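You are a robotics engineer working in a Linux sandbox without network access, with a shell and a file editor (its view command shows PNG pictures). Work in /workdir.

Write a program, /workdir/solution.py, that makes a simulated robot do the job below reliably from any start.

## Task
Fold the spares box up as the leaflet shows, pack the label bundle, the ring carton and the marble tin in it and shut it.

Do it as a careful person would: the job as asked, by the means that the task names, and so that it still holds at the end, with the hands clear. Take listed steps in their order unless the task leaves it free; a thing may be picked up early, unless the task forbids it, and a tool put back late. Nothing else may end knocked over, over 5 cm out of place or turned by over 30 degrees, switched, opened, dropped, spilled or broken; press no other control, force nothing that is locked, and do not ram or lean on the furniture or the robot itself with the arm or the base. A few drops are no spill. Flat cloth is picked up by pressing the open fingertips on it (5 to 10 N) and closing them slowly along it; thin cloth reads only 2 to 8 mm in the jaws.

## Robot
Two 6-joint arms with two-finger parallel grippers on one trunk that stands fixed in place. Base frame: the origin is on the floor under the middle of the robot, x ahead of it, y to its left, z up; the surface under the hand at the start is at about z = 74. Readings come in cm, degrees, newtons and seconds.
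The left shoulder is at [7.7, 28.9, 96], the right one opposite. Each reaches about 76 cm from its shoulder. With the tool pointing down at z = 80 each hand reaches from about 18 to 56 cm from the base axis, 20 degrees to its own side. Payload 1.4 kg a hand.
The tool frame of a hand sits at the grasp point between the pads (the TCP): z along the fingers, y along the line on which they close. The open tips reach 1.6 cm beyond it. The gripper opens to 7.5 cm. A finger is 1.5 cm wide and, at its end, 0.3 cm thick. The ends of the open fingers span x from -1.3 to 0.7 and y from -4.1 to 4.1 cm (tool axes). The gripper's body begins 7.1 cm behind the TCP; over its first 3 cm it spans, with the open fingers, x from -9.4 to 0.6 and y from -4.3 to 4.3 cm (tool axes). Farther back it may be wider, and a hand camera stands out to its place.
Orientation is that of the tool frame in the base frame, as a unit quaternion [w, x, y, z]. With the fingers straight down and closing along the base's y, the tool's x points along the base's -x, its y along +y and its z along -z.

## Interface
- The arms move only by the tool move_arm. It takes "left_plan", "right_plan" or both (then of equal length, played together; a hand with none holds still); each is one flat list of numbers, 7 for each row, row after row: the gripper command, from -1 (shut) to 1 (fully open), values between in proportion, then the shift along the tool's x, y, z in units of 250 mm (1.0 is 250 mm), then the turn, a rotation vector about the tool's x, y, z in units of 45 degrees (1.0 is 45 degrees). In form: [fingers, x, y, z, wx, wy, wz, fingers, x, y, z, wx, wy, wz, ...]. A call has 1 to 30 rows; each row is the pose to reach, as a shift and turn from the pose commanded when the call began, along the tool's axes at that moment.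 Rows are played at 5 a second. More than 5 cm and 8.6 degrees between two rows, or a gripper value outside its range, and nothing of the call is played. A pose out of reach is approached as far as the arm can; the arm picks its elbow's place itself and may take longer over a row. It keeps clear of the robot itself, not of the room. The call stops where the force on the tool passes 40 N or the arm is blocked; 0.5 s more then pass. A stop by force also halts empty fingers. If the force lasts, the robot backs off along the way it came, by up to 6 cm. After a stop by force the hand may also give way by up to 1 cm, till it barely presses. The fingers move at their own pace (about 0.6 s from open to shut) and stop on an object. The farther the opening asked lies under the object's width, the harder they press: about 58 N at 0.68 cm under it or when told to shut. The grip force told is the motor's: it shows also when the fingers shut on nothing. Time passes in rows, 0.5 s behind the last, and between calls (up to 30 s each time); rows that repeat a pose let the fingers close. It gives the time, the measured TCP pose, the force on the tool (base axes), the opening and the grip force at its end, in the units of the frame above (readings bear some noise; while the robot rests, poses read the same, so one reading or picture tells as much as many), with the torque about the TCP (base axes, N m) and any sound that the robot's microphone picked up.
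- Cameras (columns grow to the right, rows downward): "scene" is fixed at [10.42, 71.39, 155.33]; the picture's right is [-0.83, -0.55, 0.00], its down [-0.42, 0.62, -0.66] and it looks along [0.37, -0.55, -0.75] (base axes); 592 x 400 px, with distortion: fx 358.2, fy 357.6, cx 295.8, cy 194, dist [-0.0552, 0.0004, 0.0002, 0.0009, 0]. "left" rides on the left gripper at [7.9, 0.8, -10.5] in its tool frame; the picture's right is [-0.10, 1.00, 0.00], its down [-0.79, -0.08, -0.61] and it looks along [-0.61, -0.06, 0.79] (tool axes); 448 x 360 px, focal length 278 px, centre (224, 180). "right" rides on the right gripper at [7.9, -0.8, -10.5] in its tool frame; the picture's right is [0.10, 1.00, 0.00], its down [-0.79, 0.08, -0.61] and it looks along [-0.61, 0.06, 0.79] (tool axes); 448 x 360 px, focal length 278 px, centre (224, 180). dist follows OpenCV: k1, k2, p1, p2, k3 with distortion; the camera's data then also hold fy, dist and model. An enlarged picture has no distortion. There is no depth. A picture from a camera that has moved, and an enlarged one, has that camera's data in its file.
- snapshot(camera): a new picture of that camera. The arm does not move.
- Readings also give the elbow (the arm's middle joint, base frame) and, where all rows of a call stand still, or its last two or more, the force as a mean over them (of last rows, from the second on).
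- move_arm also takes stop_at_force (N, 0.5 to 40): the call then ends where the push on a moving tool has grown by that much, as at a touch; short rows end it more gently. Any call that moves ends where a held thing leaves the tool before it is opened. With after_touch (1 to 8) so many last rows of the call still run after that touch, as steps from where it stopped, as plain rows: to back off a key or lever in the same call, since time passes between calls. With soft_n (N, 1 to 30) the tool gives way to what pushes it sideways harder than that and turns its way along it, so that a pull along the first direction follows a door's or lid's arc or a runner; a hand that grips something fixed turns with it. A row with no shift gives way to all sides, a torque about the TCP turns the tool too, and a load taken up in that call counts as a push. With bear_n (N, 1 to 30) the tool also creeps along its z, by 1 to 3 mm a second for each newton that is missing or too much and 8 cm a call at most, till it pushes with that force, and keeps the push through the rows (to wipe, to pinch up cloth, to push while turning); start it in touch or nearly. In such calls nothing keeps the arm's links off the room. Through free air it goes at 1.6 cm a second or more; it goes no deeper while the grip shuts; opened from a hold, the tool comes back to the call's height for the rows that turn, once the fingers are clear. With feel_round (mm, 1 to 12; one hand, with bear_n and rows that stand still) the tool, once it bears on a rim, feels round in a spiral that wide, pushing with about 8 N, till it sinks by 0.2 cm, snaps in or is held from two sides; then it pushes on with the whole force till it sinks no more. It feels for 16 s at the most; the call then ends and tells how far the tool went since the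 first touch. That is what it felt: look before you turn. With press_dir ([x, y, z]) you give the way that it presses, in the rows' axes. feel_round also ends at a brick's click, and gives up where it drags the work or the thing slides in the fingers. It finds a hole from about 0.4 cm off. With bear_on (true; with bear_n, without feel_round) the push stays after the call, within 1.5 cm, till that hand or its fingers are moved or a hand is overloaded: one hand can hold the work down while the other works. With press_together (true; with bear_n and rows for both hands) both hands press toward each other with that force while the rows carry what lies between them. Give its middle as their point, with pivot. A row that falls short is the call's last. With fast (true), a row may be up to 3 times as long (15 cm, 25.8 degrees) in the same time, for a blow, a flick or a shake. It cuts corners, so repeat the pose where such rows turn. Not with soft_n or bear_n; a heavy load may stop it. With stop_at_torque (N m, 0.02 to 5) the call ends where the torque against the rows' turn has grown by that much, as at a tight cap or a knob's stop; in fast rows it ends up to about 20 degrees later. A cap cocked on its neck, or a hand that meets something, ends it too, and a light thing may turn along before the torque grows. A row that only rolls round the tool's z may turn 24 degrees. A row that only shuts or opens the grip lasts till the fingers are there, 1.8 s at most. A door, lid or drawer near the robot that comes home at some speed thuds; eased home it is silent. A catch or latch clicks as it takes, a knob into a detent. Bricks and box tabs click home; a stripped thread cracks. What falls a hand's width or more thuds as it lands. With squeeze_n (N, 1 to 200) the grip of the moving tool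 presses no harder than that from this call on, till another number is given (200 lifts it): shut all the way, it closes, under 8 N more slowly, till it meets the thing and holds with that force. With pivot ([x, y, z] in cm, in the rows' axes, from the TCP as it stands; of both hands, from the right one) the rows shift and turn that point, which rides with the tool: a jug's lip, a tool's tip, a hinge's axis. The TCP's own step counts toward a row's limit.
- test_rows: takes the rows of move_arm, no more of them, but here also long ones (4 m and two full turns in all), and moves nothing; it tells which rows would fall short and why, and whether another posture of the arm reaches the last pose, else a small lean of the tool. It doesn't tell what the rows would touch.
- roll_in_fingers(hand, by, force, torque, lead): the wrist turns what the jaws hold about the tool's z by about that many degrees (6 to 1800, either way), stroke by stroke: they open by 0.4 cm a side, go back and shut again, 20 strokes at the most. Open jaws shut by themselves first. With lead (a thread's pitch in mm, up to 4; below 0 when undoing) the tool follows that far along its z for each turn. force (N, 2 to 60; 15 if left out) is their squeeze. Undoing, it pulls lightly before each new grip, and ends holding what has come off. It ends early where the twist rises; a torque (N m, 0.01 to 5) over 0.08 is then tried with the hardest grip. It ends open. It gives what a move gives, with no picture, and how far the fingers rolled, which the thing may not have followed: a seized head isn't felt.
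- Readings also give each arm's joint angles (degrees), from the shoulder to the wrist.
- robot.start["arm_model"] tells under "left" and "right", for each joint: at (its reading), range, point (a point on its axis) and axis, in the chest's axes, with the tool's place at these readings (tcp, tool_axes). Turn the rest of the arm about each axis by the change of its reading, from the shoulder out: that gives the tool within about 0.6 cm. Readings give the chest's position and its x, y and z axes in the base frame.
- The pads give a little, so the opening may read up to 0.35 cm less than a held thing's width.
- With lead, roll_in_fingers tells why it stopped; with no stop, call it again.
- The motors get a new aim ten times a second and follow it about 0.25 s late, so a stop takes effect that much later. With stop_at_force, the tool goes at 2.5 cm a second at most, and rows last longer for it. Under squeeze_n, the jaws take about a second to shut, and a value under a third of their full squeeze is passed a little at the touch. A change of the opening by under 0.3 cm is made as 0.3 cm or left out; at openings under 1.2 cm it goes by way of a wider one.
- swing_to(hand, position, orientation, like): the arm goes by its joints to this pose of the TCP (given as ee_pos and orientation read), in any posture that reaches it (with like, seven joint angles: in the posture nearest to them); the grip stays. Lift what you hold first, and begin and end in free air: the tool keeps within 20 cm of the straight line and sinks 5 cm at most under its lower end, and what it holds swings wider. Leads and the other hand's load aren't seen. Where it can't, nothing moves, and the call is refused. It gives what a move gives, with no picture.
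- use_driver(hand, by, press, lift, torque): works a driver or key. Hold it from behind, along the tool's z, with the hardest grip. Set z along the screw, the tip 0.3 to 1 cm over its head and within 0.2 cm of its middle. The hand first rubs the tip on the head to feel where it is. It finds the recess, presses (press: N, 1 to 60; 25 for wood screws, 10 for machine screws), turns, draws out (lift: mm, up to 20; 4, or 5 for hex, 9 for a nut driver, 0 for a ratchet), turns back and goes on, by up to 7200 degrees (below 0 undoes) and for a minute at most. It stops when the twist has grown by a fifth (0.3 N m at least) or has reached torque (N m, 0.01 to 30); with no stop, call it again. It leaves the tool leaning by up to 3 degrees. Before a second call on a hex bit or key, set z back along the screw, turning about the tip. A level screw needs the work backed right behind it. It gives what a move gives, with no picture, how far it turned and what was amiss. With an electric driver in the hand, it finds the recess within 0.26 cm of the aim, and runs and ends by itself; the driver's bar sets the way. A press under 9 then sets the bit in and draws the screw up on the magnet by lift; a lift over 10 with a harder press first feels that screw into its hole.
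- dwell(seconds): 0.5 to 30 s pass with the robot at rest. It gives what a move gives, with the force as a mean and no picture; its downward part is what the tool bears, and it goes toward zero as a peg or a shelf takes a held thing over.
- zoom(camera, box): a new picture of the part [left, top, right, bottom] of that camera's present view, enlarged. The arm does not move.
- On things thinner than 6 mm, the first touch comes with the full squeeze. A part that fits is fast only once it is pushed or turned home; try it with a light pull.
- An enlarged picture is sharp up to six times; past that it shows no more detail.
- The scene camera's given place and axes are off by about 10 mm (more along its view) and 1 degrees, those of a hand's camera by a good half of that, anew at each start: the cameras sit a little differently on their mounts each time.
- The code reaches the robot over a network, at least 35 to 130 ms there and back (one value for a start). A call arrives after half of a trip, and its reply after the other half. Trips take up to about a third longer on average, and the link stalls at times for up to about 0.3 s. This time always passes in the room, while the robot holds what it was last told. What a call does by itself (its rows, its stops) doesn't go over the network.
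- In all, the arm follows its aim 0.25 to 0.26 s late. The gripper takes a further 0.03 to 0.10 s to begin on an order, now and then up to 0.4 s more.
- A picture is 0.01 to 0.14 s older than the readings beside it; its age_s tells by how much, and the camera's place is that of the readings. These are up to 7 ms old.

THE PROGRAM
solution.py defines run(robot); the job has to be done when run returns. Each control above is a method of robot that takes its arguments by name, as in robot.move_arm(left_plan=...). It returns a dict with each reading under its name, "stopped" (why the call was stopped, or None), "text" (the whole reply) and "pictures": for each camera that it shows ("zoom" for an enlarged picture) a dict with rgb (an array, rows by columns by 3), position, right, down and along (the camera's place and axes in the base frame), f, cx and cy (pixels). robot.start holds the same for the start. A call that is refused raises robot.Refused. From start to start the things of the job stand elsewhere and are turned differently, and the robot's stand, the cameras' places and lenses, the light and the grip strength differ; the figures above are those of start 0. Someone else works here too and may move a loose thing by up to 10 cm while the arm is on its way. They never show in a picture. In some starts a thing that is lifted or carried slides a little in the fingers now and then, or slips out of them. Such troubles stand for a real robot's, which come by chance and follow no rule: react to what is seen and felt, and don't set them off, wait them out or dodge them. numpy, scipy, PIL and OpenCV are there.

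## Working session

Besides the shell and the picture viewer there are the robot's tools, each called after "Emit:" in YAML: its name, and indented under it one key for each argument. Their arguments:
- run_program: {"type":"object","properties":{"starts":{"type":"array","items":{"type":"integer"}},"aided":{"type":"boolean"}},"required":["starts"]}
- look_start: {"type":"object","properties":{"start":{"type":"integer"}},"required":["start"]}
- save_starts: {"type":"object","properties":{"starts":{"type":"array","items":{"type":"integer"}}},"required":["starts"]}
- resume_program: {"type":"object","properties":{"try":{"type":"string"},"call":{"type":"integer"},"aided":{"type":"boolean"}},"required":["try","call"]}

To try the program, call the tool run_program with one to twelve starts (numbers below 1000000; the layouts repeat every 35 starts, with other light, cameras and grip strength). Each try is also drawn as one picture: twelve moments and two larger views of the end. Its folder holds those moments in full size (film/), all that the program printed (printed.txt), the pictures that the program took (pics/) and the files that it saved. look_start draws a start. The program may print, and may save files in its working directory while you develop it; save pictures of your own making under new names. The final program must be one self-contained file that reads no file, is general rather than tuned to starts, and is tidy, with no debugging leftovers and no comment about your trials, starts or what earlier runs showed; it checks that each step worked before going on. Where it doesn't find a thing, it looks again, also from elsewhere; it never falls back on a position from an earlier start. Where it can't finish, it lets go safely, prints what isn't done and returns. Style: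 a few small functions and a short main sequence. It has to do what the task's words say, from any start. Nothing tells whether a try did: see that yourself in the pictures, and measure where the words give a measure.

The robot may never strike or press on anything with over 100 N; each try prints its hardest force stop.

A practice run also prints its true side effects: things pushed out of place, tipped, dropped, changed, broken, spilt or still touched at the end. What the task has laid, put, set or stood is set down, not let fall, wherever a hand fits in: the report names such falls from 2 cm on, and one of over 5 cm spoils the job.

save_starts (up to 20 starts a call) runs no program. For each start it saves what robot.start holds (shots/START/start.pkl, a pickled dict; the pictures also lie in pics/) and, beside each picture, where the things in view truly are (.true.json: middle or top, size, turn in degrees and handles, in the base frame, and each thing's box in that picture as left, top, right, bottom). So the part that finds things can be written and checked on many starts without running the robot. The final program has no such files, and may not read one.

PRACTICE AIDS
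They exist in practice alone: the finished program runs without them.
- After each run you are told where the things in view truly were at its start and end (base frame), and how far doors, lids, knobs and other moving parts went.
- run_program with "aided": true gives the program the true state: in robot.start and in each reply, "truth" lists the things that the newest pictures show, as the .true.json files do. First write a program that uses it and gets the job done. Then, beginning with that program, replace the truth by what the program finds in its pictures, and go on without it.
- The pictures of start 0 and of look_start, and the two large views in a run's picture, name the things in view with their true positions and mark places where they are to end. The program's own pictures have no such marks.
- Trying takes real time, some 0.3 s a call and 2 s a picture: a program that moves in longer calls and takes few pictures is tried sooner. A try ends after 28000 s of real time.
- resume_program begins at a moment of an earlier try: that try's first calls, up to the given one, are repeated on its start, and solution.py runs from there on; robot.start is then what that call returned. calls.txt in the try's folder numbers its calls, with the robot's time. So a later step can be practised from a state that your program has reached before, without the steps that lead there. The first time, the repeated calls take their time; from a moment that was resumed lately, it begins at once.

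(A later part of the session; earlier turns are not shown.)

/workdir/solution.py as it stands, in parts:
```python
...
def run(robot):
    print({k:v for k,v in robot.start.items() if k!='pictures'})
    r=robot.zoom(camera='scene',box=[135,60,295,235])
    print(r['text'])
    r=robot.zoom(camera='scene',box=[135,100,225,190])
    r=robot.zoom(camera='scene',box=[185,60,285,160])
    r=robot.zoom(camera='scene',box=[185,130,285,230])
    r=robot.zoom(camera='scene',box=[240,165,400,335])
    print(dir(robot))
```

```bash
cd /workdir; mkdir -p my; python3 - <<'E'
import pickle, cv2, numpy as np, json
ims=[]
for s in range(12):
    d=pickle.load(open(f'shots/{s}/start.pkl','rb'))
    im=d['pictures']['scene']['rgb'][:,:,::-1].copy()
    cv2.putText(im,str(s),(5,25),0,0.9,(0,0,255),2)
    ims.append(im)
M=np.vstack([np.hstack(ims[i*3:i*3+3]) for i in range(4)])
cv2.imwrite('my/ov.png',M)
print(d.keys()); print({k:(v if k!='rgb' else v.shape) for k,v in d['pictures']['scene'].items()})
names={}
for s in range(20):
    for c in ['scene','left','right']:
        for t in json.load(open(f'shots/{s}/pics/000_{c}.true.json'))['things']:
            names.setdefault(t['name'],[]).append(s)
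print({k:sorted(set(v)) for k,v in names.items()})
print(d['text'])
E
```

```text
dict_keys(['stopped', 'text', 't', 'left_ee_pos', 'left_orientation', 'left_force', 'left_moment', 'left_gripper_width', 'left_grasp_force', 'left_joint angles', 'left_elbow', 'right_ee_pos', 'right_orientation', 'right_force', 'right_moment', 'right_gripper_width', 'right_grasp_force', 'right_joint angles', 'right_elbow', 'chest position', 'chest axes', 'pictures', 'arm_model'])
{'position': array([ 21.82, -59.3 , 158.09]), 'right': array([ 0.9391, -0.3435,  0.    ]), 'down': array([-0.2703, -0.739 , -0.6171]), 'along': array([ 0.212 ,  0.5795, -0.7869]), 'f': 389.0, 'cx': 295.8, 'cy': 194.0, 'fy': 388.4, 'dist': array([-0.0552,  0.0004,  0.0002,  0.0009,  0.    ]), 'model': 'radial', 'age_s': 0.099, 'rgb': (400, 592, 3)}
{'spares box': [0, 1, 2, 3, 4, 5, 6, 7, 8, 9, 10, 11, 12, 13, 14, 15, 16, 17, 18, 19], 'label bundle': [0, 1, 2, 3, 4, 5, 6, 7, 8, 9, 10, 11, 12, 13, 14, 15, 16, 17, 18, 19], 'spares box inside': [0, 1, 2, 3, 4, 5, 6, 7, 8, 9, 10, 11, 12, 13, 14, 15, 16, 17, 18, 19], 'ring carton': [0, 1, 2, 3, 4, 5, 6, 7, 8, 9, 10, 11, 12, 13, 14, 15, 16, 17, 18, 19], 'marble tin': [0, 1, 2, 3, 4, 5, 6, 7, 8, 9, 10, 11, 12, 13, 14, 15, 16, 17, 18, 19], 'spares box left side': [0, 1, 2, 3, 4, 5, 6, 7, 8, 9, 10, 11, 12, 13, 14, 15, 16, 17, 18, 19], 'spindle gear': [0, 1, 2, 3, 5, 6, 7, 9, 10, 12, 13, 18, 19], 'spares box left back ear': [0, 2, 4, 5, 6, 8, 9, 10, 11, 12, 13, 14, 15, 16, 17, 18, 19], 'spares box back wall': [0, 1, 2, 3, 4, 5, 6, 8, 9, 10, 11, 13, 14, 15, 16, 17, 18, 19], 'big gear': [0, 2, 4, 5, 7, 8, 9, 11, 12, 13, 14, 16, 19], 'spares box left front ear': [0, 1, 2, 3, 4, 5, 6, 7, 8, 9, 10, 11, 12, 13, 14, 15, 16, 17, 18, 19], 'spares box front wall': [0, 1, 2, 3, 4, 5, 6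, 7, 8, 9, 10, 11, 12, 13, 14, 15, 16, 17, 18, 19], 'spares box left lid wing': [0, 2, 4, 6, 11, 13, 14, 15, 16, 18], 'spares box wall top': [0, 1, 3, 4, 5, 6, 7, 8, 9, 10, 11, 12, 13, 14, 15, 16, 17, 18, 19], 'idler gear': [0, 7, 8, 11, 12, 16, 19], 'spares box inner wall': [1, 3, 5, 6, 7, 9, 10, 11, 12, 13, 14, 15, 17, 18, 19], 'spares box lid': [1, 2, 4, 6, 10, 13, 14, 15, 16, 17, 18], 'spares box right side': [1, 3, 4, 5, 8, 9, 10, 15, 17, 18], 'spares box right back ear': [1, 2, 3, 4, 8, 10, 15, 17], 'spares box lid flap': [2], 'spares box right front ear': [3, 5, 9, 12, 17], 'crank': [7], 'crank rest': [7], 'gear guard': [8, 11, 14, 16]}
t: 0.0
left_ee_pos: [35.71, 24.82, 94.97]
left_orientation: [0.0, 0.003, 1.0, -0.004]
left_force: [-0.1, -0.1, 0.2]
left_moment: [0.0, 0.01, 0.02]
left_gripper_width: 7.5
left_grasp_force: 0.0
left_joint angles: [8.5, 16.3, 0.0, 92.9, 70.9, 89.5, 8.1]
left_elbow: [15.31, 28.6, 121.32]
right_ee_pos: [27.96, -43.45, 97.5]
right_orientation: [-0.008, 0.006, 1.0, -0.002]
right_force: [0.5, -0.5, 0.1]
right_moment: [0.0, 0.02, 0.02]
right_gripper_width: 7.5
right_grasp_force: 0.0
right_joint angles: [-26.8, 5.8, 0.0, 99.8, 75.1, 90.6, -26.1]
right_elbow: [10.2, -32.07, 122.3]
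chest position: [0.01, -0.0, 96.0]
chest axes: [[1.0, 0.0004, 0.0], [-0.0004, 1.0, 0.0], [0.0, 0.0, 1.0]]
```

View /workdir/my/ov.png

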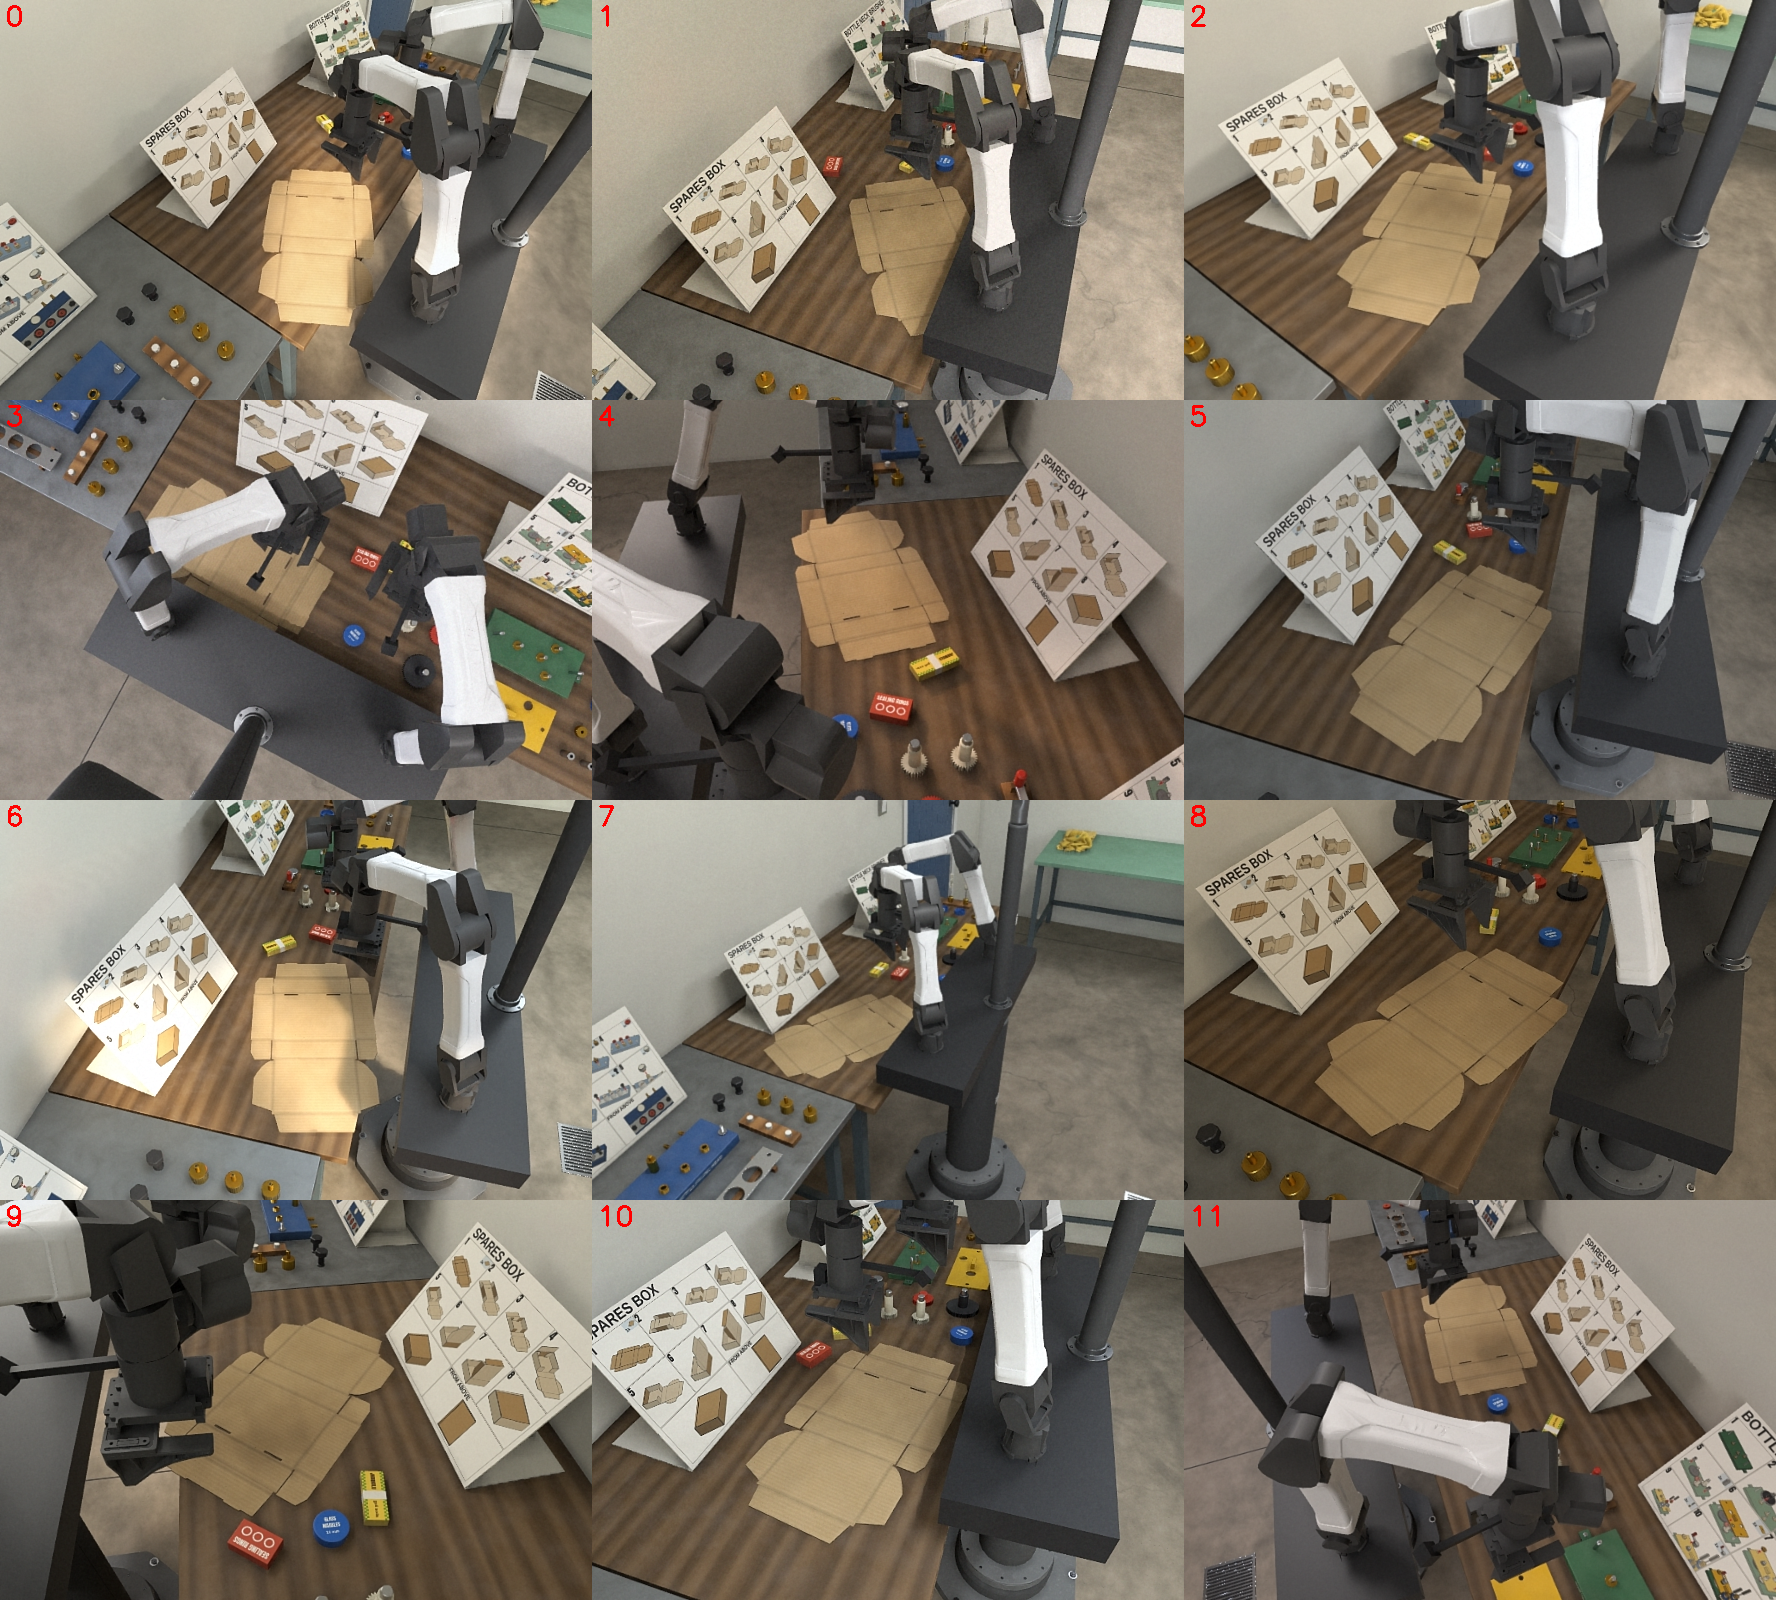

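```bash
cd /workdir; python3 - <<'E'
import pickle, cv2, numpy as np, json
np.set_printoptions(precision=2,suppress=True)
acc={}
for s in range(20):
    T={}
    for c in ['scene','left','right']:
        for t in json.load(open(f'shots/{s}/pics/000_{c}.true.json'))['things']:
            T[t['name']]=t
    b=T['spares box']; c=np.array(b['centre']); 
    ax=np.array(T['spares box front wall']['axis']); 
    a=np.radians(b['yaw']); R=np.array([[np.cos(a),-np.sin(a),0],[np.sin(a),np.cos(a),0],[0,0,1]])
    for n,t in T.items():
        if 'pivot' in t:
            h=t.get('handles',[[np.nan]*3])[0]
            acc.setdefault(n,[]).append(np.r_[(np.array(t['centre'])-c)@R,(np.array(t['pivot'])-c)@R,np.array(t['axis'])@R,(np.array(h)-c)@R,t['shut_open']])
for n,v in acc.items():
    print(n,len(v),np.mean(v,0))
E
cat > solution.py <<'E'
import numpy as np
def run(robot):
    for b in ([385,20,592,290],[440,40,520,120],[465,70,545,150],[495,105,575,185],[510,150,592,230],[415,80,495,160],[440,115,520,195],[465,155,545,235],[475,180,560,265],[170,110,400,320]):
        robot.zoom(camera='scene',box=b)
E
```

```text
spares box left side 20 [-12.81  -0.01   0.   -10.15  -0.     0.    -0.     1.     0.      nan
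    nan    nan  90.     0.  ]
spares box left back ear 17 [-12.79  10.49   0.   -12.86   7.57   0.     1.    -0.     0.   -11.75
  12.75   0.    90.     0.  ]
spares box back wall 18 [-0.01 10.56  0.   -0.01  7.9   0.    1.    0.    0.     nan   nan   nan
 90.    0.  ]
spares box left front ear 20 [-12.8  -10.52   0.   -12.87  -7.59   0.    -1.    -0.     0.   -11.76
 -12.79   0.    90.     0.  ]
spares box front wall 20 [  0.   -10.59   0.    -0.01  -7.92   0.    -1.    -0.     0.      nan
    nan    nan  90.     0.  ]
spares box left lid wing 10 [-11.72  20.97   0.    -9.7   20.63   0.     0.     1.     0.   -13.39
  22.2    0.    90.     0.  ]
spares box wall top 19 [ -0.   -13.58   0.     0.   -13.23   0.    -1.    -0.     0.      nan
    nan    nan  90.     0.  ]
spares box inner wall 15 [  0.   -16.52   0.     0.01 -13.92   0.    -1.    -0.     0.     0.02
 -18.33   0.    90.     0.  ]
spares box lid 11 [ 0.01 20.62  0.   -0.   13.19  0.    1.   -0.    0.     nan   nan   nan
 90.    0.  ]
spares box right side 10 [12.82 -0.    0.   10.15 -0.02  0.    0.   -1.    0.     nan   nan   nan
 90.    0.  ]
spares box right back ear 8 [12.78 10.52  0.   12.86  7.55  0.    1.    0.    0.   12.34 12.78  0.
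 90.    0.  ]
spares box lid flap 1 [ 0.01 30.14  0.   -0.01 27.92  0.    1.   -0.01  0.   -0.   31.62  0.
 90.    0.  ]
spares box right front ear 5 [ 12.76 -10.56   0.    12.83  -7.65   0.    -1.     0.     0.    12.33
 -12.85   0.    90.     0.  ]
```

Emit:
run_program:
  starts: [9]
  aided: true

```text
start 9: the program ran to its end; ended at 1 s after 10 calls; force stops 0; side effects: none; picture: runs/003_start9/film.png
truly, at the start (base frame, cm): spares box middle [46.8, 9.4, 74.1], turned -41.0 degrees; label bundle middle [61.3, -11.1, 74.9], turned -100.0 degrees; spares box inside top [46.9, 9.5, 74.3], turned -41.0 degrees; ring carton middle [41.5, -16.4, 75.0], turned 142.0 degrees; marble tin middle [53.2, -15.6, 75.0], turned -2.0 degrees; spares box left front ear middle [30.3, 10.0, 74.1], turned to -0.0 degrees (shut 90.0, open 0.0); spares box left side middle [37.2, 17.8, 74.1], turned to 0.0 degrees (shut 90.0, open 0.0); spares box front wall middle [39.8, 1.4, 74.1], turned to -0.0 degrees (shut 90.0, open 0.0); spares box wall top middle [37.8, -0.8, 74.1], turned to -0.0 degrees (shut 90.0, open 0.0); spares box inner wall middle [35.9, -3.0, 74.1], turned to -0.0 degrees (shut 90.0, open 0.0); spares box left back ear middle [44.2, 25.7, 74.1], turned to 0.0 degrees (shut 90.0, open 0.0); spares box back wall middle [53.8, 17.3, 74.1], turned to -0.0 degrees (shut 90.0, open 0.0); spares box right front ear middle [49.5, -7.0, 74.1], turned to -0.0 degrees (shut 90.0, open 0.0); spindle gear middle [48.9, -28.5, 77.5], turned -90.0 degrees; big gear middle [39.4, -36.5, 77.0], turned -90.0 degrees; spares box right side middle [56.4, 0.9, 74.1], turned to 0.0 degrees (shut 90.0, open 0.0)
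truly, at the end (base frame, cm): spares box middle [46.8, 9.4, 74.1], turned -41.0 degrees; label bundle middle [61.3, -11.1, 74.9], turned -100.0 degrees; spares box inside top [46.9, 9.5, 74.3], turned -41.0 degrees; ring carton middle [41.5, -16.4, 75.0], turned 142.0 degrees; marble tin middle [53.2, -15.6, 75.0], turned -2.0 degrees; spares box left front ear middle [30.3, 10.0, 74.1], turned to -0.0 degrees (shut 90.0, open 0.0); spares box left side middle [37.2, 17.8, 74.1], turned to 0.0 degrees (shut 90.0, open 0.0); spares box front wall middle [39.8, 1.4, 74.1], turned to -0.0 degrees (shut 90.0, open 0.0); spares box wall top middle [37.8, -0.8, 74.1], turned to -0.0 degrees (shut 90.0, open 0.0); spares box inner wall middle [35.9, -3.0, 74.1], turned to -0.0 degrees (shut 90.0, open 0.0); spares box left back ear middle [44.2, 25.7, 74.1], turned to 0.0 degrees (shut 90.0, open 0.0); spares box back wall middle [53.8, 17.3, 74.1], turned to -0.0 degrees (shut 90.0, open 0.0); spares box right front ear middle [49.5, -7.0, 74.1], turned to -0.0 degrees (shut 90.0, open 0.0); spindle gear middle [48.9, -28.5, 77.5], turned -90.0 degrees; big gear middle [39.4, -36.5, 77.0], turned -90.0 degrees; spares box right side middle [56.4, 0.9, 74.1], turned to 0.0 degrees (shut 90.0, open 0.0)
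truly, parts that move: spares box left front ear turns from 90 (shut) to 0 (open) degrees: -0 at the start, -0 to -0 on the way, -0 at the end; spares box left side turns from 90 (shut) to 0 (open) degrees: 0 at the start, 0 to 0 on the way, 0 at the end; spares box front wall turns from 90 (shut) to 0 (open) degrees: -0 at the start, -0 to -0 on the way, -0 at the end; spares box wall top turns from 90 (shut) to 0 (open) degrees: -0 at the start, -0 to -0 on the way, -0 at the end; spares box inner wall turns from 90 (shut) to 0 (open) degrees: -0 at the start, -0 to -0 on the way, -0 at the end; spares box left back ear turns from 90 (shut) to 0 (open) degrees: 0 at the start, 0 to 0 on the way, 0 at the end; spares box back wall turns from 90 (shut) to 0 (open) degrees: -0 at the start, -0 to -0 on the way, -0 at the end; spares box right front ear turns from 90 (shut) to 0 (open) degrees: -0 at the start, -0 to -0 on the way, -0 at the end
```

```bash
cd /workdir; python3 - <<'E'
import cv2, numpy as np
ims=[cv2.imread(f'runs/003_start9/pics/{i:03d}_zoom.png') for i in range(2,10)]
print([i.shape for i in ims])
ims=[cv2.resize(cv2.rotate(i,cv2.ROTATE_90_COUNTERCLOCKWISE),(400,400)) for i in ims]
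cv2.imwrite('my/a.png',np.vstack([np.hstack(ims[:4]),np.hstack(ims[4:])]))
E
```

```text
[(399, 592, 3), (399, 592, 3), (399, 592, 3), (399, 592, 3), (399, 592, 3), (399, 592, 3), (399, 592, 3), (399, 592, 3)]
```

View /workdir/my/a.png

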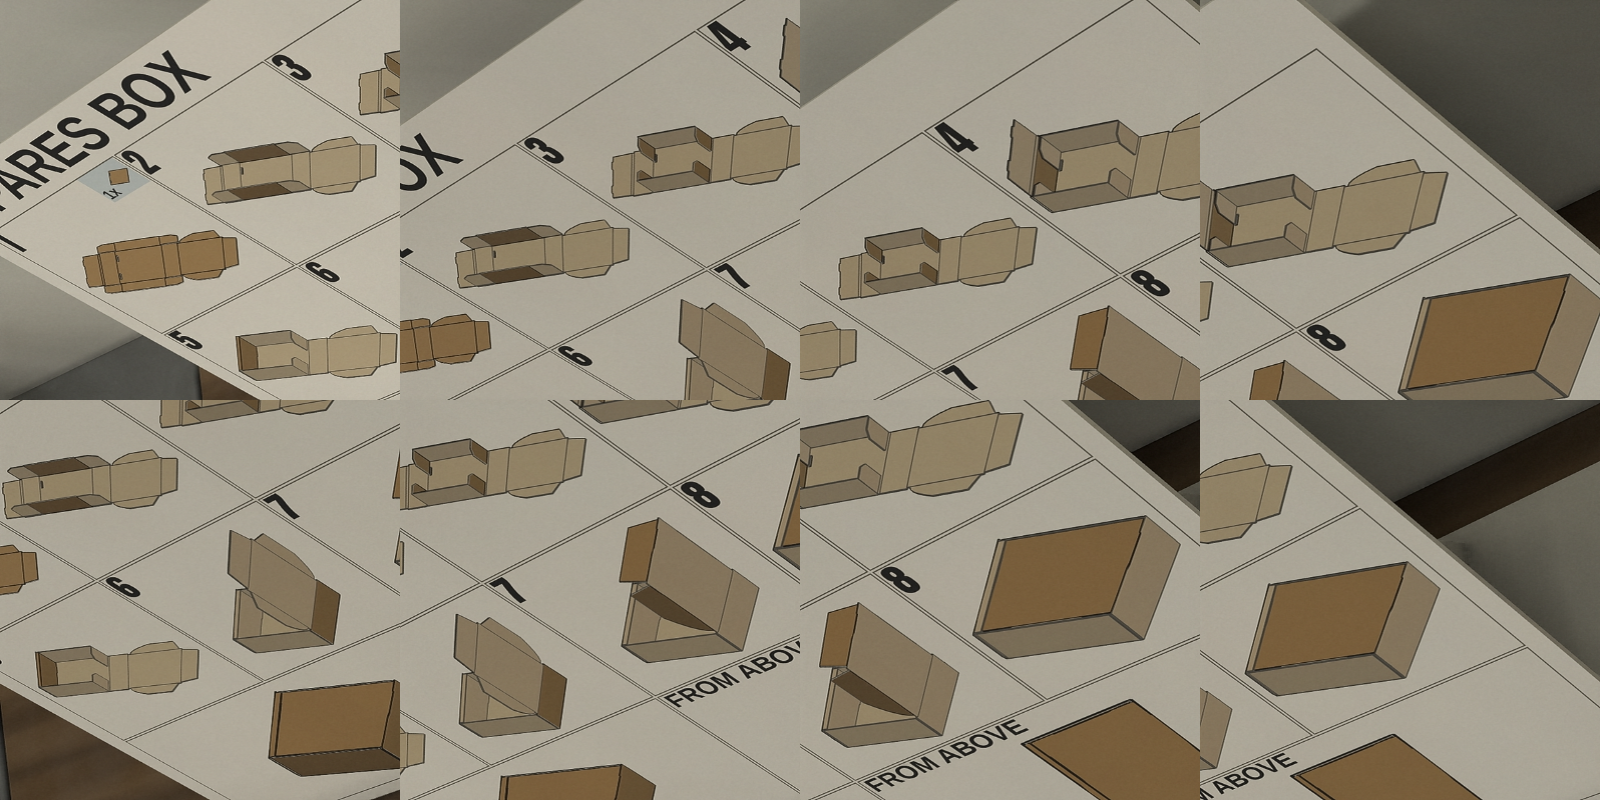

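```bash
cd /workdir; cat > solution.py <<'E'
import numpy as np, time
def run(robot):
    t=time.time()
    r=robot.move_arm(left_plan=[1,0,0,0.1,0,0,0, 1,0,0,0.2,0,0,0])
    print(time.time()-t, r.keys(), r['pictures'].keys(), r['text'])
    t=time.time()
    r=robot.move_arm(left_plan=[-1,0,0,0,0,0,0]*4)
    print(time.time()-t, r['text'])
    r=robot.snapshot(camera='left'); print(r.keys(), r['text'])
    r=robot.test_rows(left_plan=[1,-2,0,0,0,0,0]); print(r)
    r=robot.dwell(seconds=0.5); print(r['text'])
    r=robot.move_arm(left_plan=sum([[-1,0,0,0.1*i,0,0,0] for i in range(1,10)],[]),stop_at_force=8)
    print(r['stopped'], r['text'])
    r=robot.snapshot(camera='left');print([ (t['name'],t.get('now')) for t in r['truth']])
    r=robot.zoom(camera='scene',box=[170,170,330,330])
    r=robot.zoom(camera='left',box=[150,100,300,220])
E
```

```text
(no output)
```

Emit:
run_program:
  starts: [9]
  aided: true

```text
start 9: the program ran to its end; ended at 12 s after 9 calls; force stops 0; side effects: sp box left front ear is still touched; picture: runs/004_start9/film.png
truly, at the start (base frame, cm): spares box middle [46.8, 9.4, 74.1], turned -41.0 degrees; label bundle middle [61.3, -11.1, 74.9], turned -100.0 degrees; spares box inside top [46.9, 9.5, 74.3], turned -41.0 degrees; ring carton middle [41.5, -16.4, 75.0], turned 142.0 degrees; marble tin middle [53.2, -15.6, 75.0], turned -2.0 degrees; spares box left front ear middle [30.3, 10.0, 74.1], turned to -0.0 degrees (shut 90.0, open 0.0); spares box left side middle [37.2, 17.8, 74.1], turned to 0.0 degrees (shut 90.0, open 0.0); spares box front wall middle [39.8, 1.4, 74.1], turned to -0.0 degrees (shut 90.0, open 0.0); spares box wall top middle [37.8, -0.8, 74.1], turned to -0.0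 degrees (shut 90.0, open 0.0); spares box inner wall middle [35.9, -3.0, 74.1], turned to -0.0 degrees (shut 90.0, open 0.0); spares box left back ear middle [44.2, 25.7, 74.1], turned to 0.0 degrees (shut 90.0, open 0.0); spares box back wall middle [53.8, 17.3, 74.1], turned to -0.0 degrees (shut 90.0, open 0.0); spares box right front ear middle [49.5, -7.0, 74.1], turned to -0.0 degrees (shut 90.0, open 0.0); spindle gear middle [48.9, -28.5, 77.5], turned -90.0 degrees; big gear middle [39.4, -36.5, 77.0], turned -90.0 degrees; spares box right side middle [56.4, 0.9, 74.1], turned to 0.0 degrees (shut 90.0, open 0.0)
truly, at the end (base frame, cm): spares box middle [46.8, 9.4, 74.2], turned -41.0 degrees; label bundle middle [61.3, -11.1, 74.9], turned -100.0 degrees; spares box inside top [46.9, 9.5, 74.3], turned -41.0 degrees; ring carton middle [41.5, -16.4, 75.0], turned 142.0 degrees; marble tin middle [53.2, -15.6, 75.0], turned -2.0 degrees; spares box left front ear middle [30.3, 10.0, 74.1], turned to -0.0 degrees (shut 90.0, open 0.0); spares box left side middle [37.2, 17.8, 74.1], turned to -0.0 degrees (shut 90.0, open 0.0); spares box front wall middle [39.8, 1.4, 74.2], turned to 0.0 degrees (shut 90.0, open 0.0); spares box wall top middle [37.8, -0.8, 74.2], turned to -0.0 degrees (shut 90.0, open 0.0); spares box inner wall middle [35.9, -3.0, 74.2], turned to -0.0 degrees (shut 90.0, open 0.0); spares box left back ear middle [44.2, 25.7, 74.2], turned to 0.0 degrees (shut 90.0, open 0.0); spares box back wall middle [53.8, 17.3, 74.2], turned to -0.0 degrees (shut 90.0, open 0.0); spares box right front ear middle [49.5, -7.0, 74.1], turned to 0.0 degrees (shut 90.0, open 0.0); spares box right side middle [56.4, 0.9, 74.2], turned to -0.0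 degrees (shut 90.0, open 0.0); spares box left lid wing middle [51.9, 32.8, 74.2], turned to 0.0 degrees (shut 90.0, open 0.0); spares box right back ear middle [63.4, 8.7, 74.2], turned to -0.0 degrees (shut 90.0, open 0.0)
truly, parts that move: spares box left front ear turns from 90 (shut) to 0 (open) degrees: -0 at the start, -0 to -0 on the way, -0 at the end; spares box left side turns from 90 (shut) to 0 (open) degrees: 0 at the start, 0 to 0 on the way, -0 at the end; spares box front wall turns from 90 (shut) to 0 (open) degrees: -0 at the start, -0 to -0 on the way, 0 at the end; spares box wall top turns from 90 (shut) to 0 (open) degrees: -0 at the start, -0 to -0 on the way, -0 at the end; spares box inner wall turns from 90 (shut) to 0 (open) degrees: -0 at the start, -0 to -0 on the way, -0 at the end; spares box left back ear turns from 90 (shut) to 0 (open) degrees: 0 at the start, 0 to 0 on the way, 0 at the end; spares box back wall turns from 90 (shut) to 0 (open) degrees: -0 at the start, -0 to -0 on the way, -0 at the end; spares box right front ear turns from 90 (shut) to 0 (open) degrees: -0 at the start, -0 to -0 on the way, 0 at the end
_z': [74.0, 81.1]}, {'name': 'big gear', 'centre': [39.4, -36.5, 77.0], 'size': [8.3, 8.3, 6.1], 'yaw': -90.0, 'tilt': 0, 'foot_top_z': [74.0, 80.1]}], 'pictures': {}}
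t: 4.0
left_ee_pos: [31.43, 10.87, 90.76]
left_orientation: [0.006, 0.006, 1.0, -0.01]
left_force: [-0.4, 0.2, 1.7]
left_mean force: [0.53, -0.18, 1.17]
left_moment: [-0.02, 0.04, 0.0]
left_gripper_width: 0.0
left_grasp_force: 44.8
left_joint angles: [32.5, 18.9, 0.0, 99.0, 61.0, 89.4, 31.8]
left_elbow: [14.9, 24.3, 120.99]
right_ee_pos: [29.24, -16.04, 100.63]
right_orientation: [-0.003, -0.002, 1.0, 0.005]
right_force: [0.2, 0.5, 0.1]
right_mean force: [0.05, 0.04, -0.11]
right_moment: [-0.01, 0.03, -0.02]
right_gripper_width: 7.5
right_grasp_force: 0.1
right_joint angles: [26.5, 8.4, 0.0, 89.6, 81.9, 89.3, 26.2]
right_elbow: [11.21, -27.4, 122.1]
chest position: [-0.01, 0.01, 96.0]
chest axes: [[1.0, 0.0, 0.0], [0.0, 1.0, 0.0], [0.0, 0.0, 1.0]]
stopped in row 7 (left hand): the force on the tool changed by as much as was asked; the commanded pose now lies on the row's line, as far along as the tool got t: 11.3
left_ee_pos: [31.55, 10.55, 75.93]
left_orientation: [0.005, 0.006, 1.0, -0.009]
left_force: [0.3, -0.3, 4.1]
left_moment: [0.02, -0.06, 0.03]
left_gripper_width: 0.0
left_grasp_force: 45.8
left_joint angles: [32.8, 35.1, 0.0, 112.7, 31.1, 89.4, 32.1]
left_elbow: [20.5, 20.68, 117.6]
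right_ee_pos: [29.24, -16.04, 100.63]
right_orientation: [-0.003, -0.002, 1.0, 0.005]
right_force: [-0.2, 0.1, 0.1]
right_moment: [-0.02, -0.05, 0.0]
right_gripper_width: 7.5
right_grasp_force: 0.1
right_joint angles: [26.5, 8.4, 0.0, 89.6, 81.9, 89.3, 26.2]
right_elbow: [11.21, -27.4, 122.1]
left joints allow a turn about the tool's z of: [160.0, -80.0]
chest position: [-0.01, 0.01, 96.0]
chest axes: [[1.0, 0.0, 0.0001], [0.0, 1.0, 0.0], [-0.0001, 0.0, 1.0]]
stopped in row 7 (left hand): the force on the tool changed by as much as was asked; the commanded pose now lies on the row's line, as far along as the tool got
[('spares box', None), ('label bundle', None), ('spares box inside', None), ('ring carton', None), ('marble tin', None), ('spares box left front ear', -0.0), ('spares box left side', -0.0), ('spares box front wall', 0.0), ('spares box wall top', -0.0), ('spares box inner wall', -0.0), ('spares box left back ear', 0.0), ('spares box back wall', -0.0), ('spares box right front ear', 0.0), ('spares box right side', -0.0), ('spares box left lid wing', 0.0), ('spares box right back ear', -0.0)]
```

```bash
cd /workdir; d=$(ls -d runs/* | tail -1); cat $d/printed.txt; cat $d/calls.txt; ls $d/pics
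```

```text
0.44786524772644043 dict_keys(['stopped', 'text', 't', 'left_ee_pos', 'left_orientation', 'left_force', 'left_moment', 'left_gripper_width', 'left_grasp_force', 'left_joint angles', 'left_elbow', 'right_ee_pos', 'right_orientation', 'right_force', 'right_moment', 'right_gripper_width', 'right_grasp_force', 'right_joint angles', 'right_elbow', "left joints allow a turn about the tool's z of", 'chest position', 'chest axes', 'truth', 'pictures']) dict_keys([]) t: 1.0
left_ee_pos: [31.01, 11.19, 90.87]
left_orientation: [-0.004, 0.005, 1.0, -0.003]
left_force: [-0.4, 0.1, 0.8]
left_moment: [0.06, 0.04, -0.01]
left_gripper_width: 7.5
left_grasp_force: 0.2
left_joint angles: [32.4, 18.9, 0.0, 98.9, 62.3, 89.4, 31.7]
left_elbow: [14.9, 24.4, 120.99]
right_ee_pos: [29.24, -16.04, 100.63]
right_orientation: [-0.003, -0.002, 1.0, 0.005]
right_force: [-0.7, -1.4, -0.3]
right_moment: [0.02, 0.02, 0.0]
right_gripper_width: 7.5
right_grasp_force: 0.2
right_joint angles: [26.5, 8.4, 0.0, 89.6, 81.9, 89.3, 26.2]
right_elbow: [11.21, -27.4, 122.1]
left joints allow a turn about the tool's z of: [160.0, -80.0]
chest position: [-0.01, 0.01, 96.0]
chest axes: [[1.0, 0.0, 0.0], [0.0, 1.0, 0.0], [0.0, 0.0, 1.0]]
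0.7109696865081787 t: 2.8
left_ee_pos: [31.43, 10.87, 90.77]
left_orientation: [0.006, 0.006, 1.0, -0.01]
left_force: [-0.4, 0.3, 1.5]
left_mean force: [0.07, 0.17, 1.07]
left_moment: [0.0, 0.01, 0.0]
left_gripper_width: 0.0
left_grasp_force: 45.3
left_joint angles: [32.5, 18.9, 0.0, 99.0, 61.0, 89.4, 31.8]
left_elbow: [14.9, 24.3, 120.99]
right_ee_pos: [29.24, -16.04, 100.63]
right_orientation: [-0.003, -0.002, 1.0, 0.005]
right_force: [0.2, -0.4, 0.3]
right_mean force: [0.06, -0.08, -0.21]
right_moment: [-0.02, -0.01, -0.01]
right_gripper_width: 7.5
right_grasp_force: 0.1
right_joint angles: [26.5, 8.4, 0.0, 89.6, 81.9, 89.3, 26.2]
right_elbow: [11.21, -27.4, 122.1]
left joints allow a turn about the tool's z of: [160.0, -80.0]
chest position: [-0.01, 0.01, 96.0]
chest axes: [[1.0, 0.0, 0.0], [0.0, 1.0, 0.0], [0.0, 0.0, 1.0]]
dict_keys(['stopped', 'text', 'taken', 'truth', 'pictures']) taken
{'stopped': None, 'text': 'left hand would fall short: row 1 (row 1: joint 4 at its end (1 is at the shoulder); short by 33.7 cm and 0.0 degrees; no clear posture reaches the last pose from here)', 'left hand would fall short': 'row 1 (row 1: joint 4 at its end (1 is at the shoulder); short by 33.7 cm and 0.0 degrees; no clear posture reaches the last pose from here)', 'truth': [{'name': 'spares box', 'centre': [46.8, 9.4, 74.1], 'size': [20.3, 15.8, 0.3], 'yaw': -41.0, 'tilt': 0, 'foot_top_z': [74.0, 74.3]}, {'name': 'label bundle', 'centre': [61.3, -11.1, 74.9], 'size': [9.2, 3.7, 1.8], 'yaw': -100.0, 'tilt': 0, 'foot_top_z': [74.0, 75.8]}, {'name': 'spares box inside', 'top': [46.9, 9.5, 74.3], 'size': [17.6, 12.1], 'yaw': -41.0}, {'name': 'ring carton', 'centre': [41.5, -16.4, 75.0], 'size': [7.0, 4.6, 2.1], 'yaw': 142.0, 'tilt': 0, 'foot_top_z': [74.0, 76.1]}, {'name': 'marble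 tin', 'centre': [53.2, -15.6, 75.0], 'size': [5.5, 5.5, 2.1], 'yaw': -2.0, 'tilt': 0, 'foot_top_z': [74.0, 76.1]}, {'name': 'spares box left front ear', 'centre': [30.3, 10.0, 74.1], 'handles': [[29.6, 7.6, 74.1]], 'moves': 'turns', 'axis': [-0.75, 0.66, 0.0], 'pivot': [32.2, 12.2, 74.1], 'now': -0.0, 'shut_open': [90.0, 0.0]}, {'name': 'spares box left side', 'centre': [37.2, 17.8, 74.1], 'moves': 'turns', 'axis': [0.66, 0.75, 0.0], 'pivot': [39.2, 16.1, 74.1], 'now': 0.0, 'shut_open': [90.0, 0.0]}, {'name': 'spares box front wall', 'centre': [39.8, 1.4, 74.1], 'moves': 'turns', 'axis': [-0.75, 0.66, 0.0], 'pivot': [41.6, 3.4, 74.1], 'now': -0.0, 'shut_open': [90.0, 0.0]}, {'name': 'spares box wall top', 'centre': [37.8, -0.8, 74.1], 'moves': 'turns', 'axis': [-0.75, 0.66, 0.0], 'pivot': [38.1, -0.5, 74.1], 'now': -0.0, 'shut_open': [90.0, 0.0]}, {'name': 'spares box inner wall', 'centre': [35.9, -3.0, 74.1], 'handles': [[34.7, -4.4, 74.1]], 'moves': 'turns', 'axis': [-0.75, 0.66, 0.0], 'pivot': [37.6, -1.1, 74.1], 'now': -0.0, 'shut_open': [90.0, 0.0]}, {'name': 'spares box left back ear', 'centre': [44.2, 25.7, 74.1], 'handles': [[46.5, 26.7, 74.1]], 'moves': 'turns', 'axis': [0.75, -0.66, 0.0], 'pivot': [42.2, 23.6, 74.1], 'now': 0.0, 'shut_open': [90.0, 0.0]}, {'name': 'spares box back wall', 'centre': [53.8, 17.3, 74.1], 'moves': 'turns', 'axis': [0.75, -0.66, 0.0], 'pivot': [52.1, 15.3, 74.1], 'now': -0.0, 'shut_open': [90.0, 0.0]}, {'name': 'spares box right front ear', 'centre': [49.5, -7.0, 74.1], 'handles': [[47.6, -8.4, 74.1]], 'moves': 'turns', 'axis': [-0.75, 0.66, 0.0], 'pivot': [51.4, -4.8, 74.1], 'now': -0.0, 'shut_open': [90.0, 0.0]}, {'name': 'spares box right side', 'centre': [56.4, 0.9, 74.1], 'moves': 'turns', 'axis': [-0.66, -0.75, 0.0], 'pivot':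 [54.4, 2.6, 74.1], 'now': 0.0, 'shut_open': [90.0, 0.0]}, {'name': 'spindle gear', 'centre': [48.9, -28.5, 77.5], 'size': [4.1, 4.1, 7.1], 'yaw': -90.0, 'tilt': 0, 'foot_top_z': [74.0, 81.1]}, {'name': 'big gear', 'centre': [39.4, -36.5, 77.0], 'size': [8.3, 8.3, 6.1], 'yaw': -90.0, 'tilt': 0, 'foot_top_z': [74.0, 80.1]}], 'pictures': {}}
t: 4.0
left_ee_pos: [31.43, 10.87, 90.76]
left_orientation: [0.006, 0.006, 1.0, -0.01]
left_force: [-0.4, 0.2, 1.7]
left_mean force: [0.53, -0.18, 1.17]
left_moment: [-0.02, 0.04, 0.0]
left_gripper_width: 0.0
left_grasp_force: 44.8
left_joint angles: [32.5, 18.9, 0.0, 99.0, 61.0, 89.4, 31.8]
left_elbow: [14.9, 24.3, 120.99]
right_ee_pos: [29.24, -16.04, 100.63]
right_orientation: [-0.003, -0.002, 1.0, 0.005]
right_force: [0.2, 0.5, 0.1]
right_mean force: [0.05, 0.04, -0.11]
right_moment: [-0.01, 0.03, -0.02]
right_gripper_width: 7.5
right_grasp_force: 0.1
right_joint angles: [26.5, 8.4, 0.0, 89.6, 81.9, 89.3, 26.2]
right_elbow: [11.21, -27.4, 122.1]
chest position: [-0.01, 0.01, 96.0]
chest axes: [[1.0, 0.0, 0.0], [0.0, 1.0, 0.0], [0.0, 0.0, 1.0]]
stopped in row 7 (left hand): the force on the tool changed by as much as was asked; the commanded pose now lies on the row's line, as far along as the tool got t: 11.3
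left_ee_pos: [31.55, 10.55, 75.93]
left_orientation: [0.005, 0.006, 1.0, -0.009]
left_force: [0.3, -0.3, 4.1]
left_moment: [0.02, -0.06, 0.03]
left_gripper_width: 0.0
left_grasp_force: 45.8
left_joint angles: [32.8, 35.1, 0.0, 112.7, 31.1, 89.4, 32.1]
left_elbow: [20.5, 20.68, 117.6]
right_ee_pos: [29.24, -16.04, 100.63]
right_orientation: [-0.003, -0.002, 1.0, 0.005]
right_force: [-0.2, 0.1, 0.1]
right_moment: [-0.02, -0.05, 0.0]
right_gripper_width: 7.5
right_grasp_force: 0.1
right_joint angles: [26.5, 8.4, 0.0, 89.6, 81.9, 89.3, 26.2]
right_elbow: [11.21, -27.4, 122.1]
left joints allow a turn about the tool's z of: [160.0, -80.0]
chest position: [-0.01, 0.01, 96.0]
chest axes: [[1.0, 0.0, 0.0001], [0.0, 1.0, 0.0], [-0.0001, 0.0, 1.0]]
stopped in row 7 (left hand): the force on the tool changed by as much as was asked; the commanded pose now lies on the row's line, as far along as the tool got
[('spares box', None), ('label bundle', None), ('spares box inside', None), ('ring carton', None), ('marble tin', None), ('spares box left front ear', -0.0), ('spares box left side', -0.0), ('spares box front wall', 0.0), ('spares box wall top', -0.0), ('spares box inner wall', -0.0), ('spares box left back ear', 0.0), ('spares box back wall', -0.0), ('spares box right front ear', 0.0), ('spares box right side', -0.0), ('spares box left lid wing', 0.0), ('spares box right back ear', -0.0)]
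1 1.0 s move_arm
2 2.8 s move_arm
3 2.8 s snapshot
4 2.9 s test_rows
5 4.0 s dwell
6 11.3 s move_arm
7 11.4 s snapshot
8 11.5 s zoom
9 11.6 s zoom
000_left.json
000_left.png
000_right.json
000_right.png
000_scene.json
000_scene.png
003_left.json
003_left.png
008_left.json
008_left.png
009_zoom.json
009_zoom.png
010_zoom.json
010_zoom.png
```

```bash
cd /workdir; cat > mont.py <<'E'
import sys, cv2, numpy as np, glob, os
# usage: mont.py cols height files...
cols=int(sys.argv[1]); H=int(sys.argv[2]); fs=sys.argv[3:]
ims=[]
for f in fs:
    i=cv2.imread(f); i=cv2.resize(i,(int(i.shape[1]*H/i.shape[0]),H),interpolation=cv2.INTER_AREA if i.shape[0]>H else cv2.INTER_CUBIC)
    cv2.putText(i,os.path.basename(f)[:-4],(3,14),0,0.5,(0,255,0),1); ims.append(i)
W=max(i.shape[1] for i in ims)
ims=[np.pad(i,((0,0),(0,W-i.shape[1]),(0,0))) for i in ims]
while len(ims)%cols: ims.append(np.zeros_like(ims[0]))
cv2.imwrite('/workdir/my/a.png',np.vstack([np.hstack(ims[k:k+cols]) for k in range(0,len(ims),cols)]))
E
d=runs/004_start9/pics; python3 mont.py 2 400 $d/003_left.png $d/008_left.png $d/009_zoom.png $d/010_zoom.png
```

```text
(no output)
```

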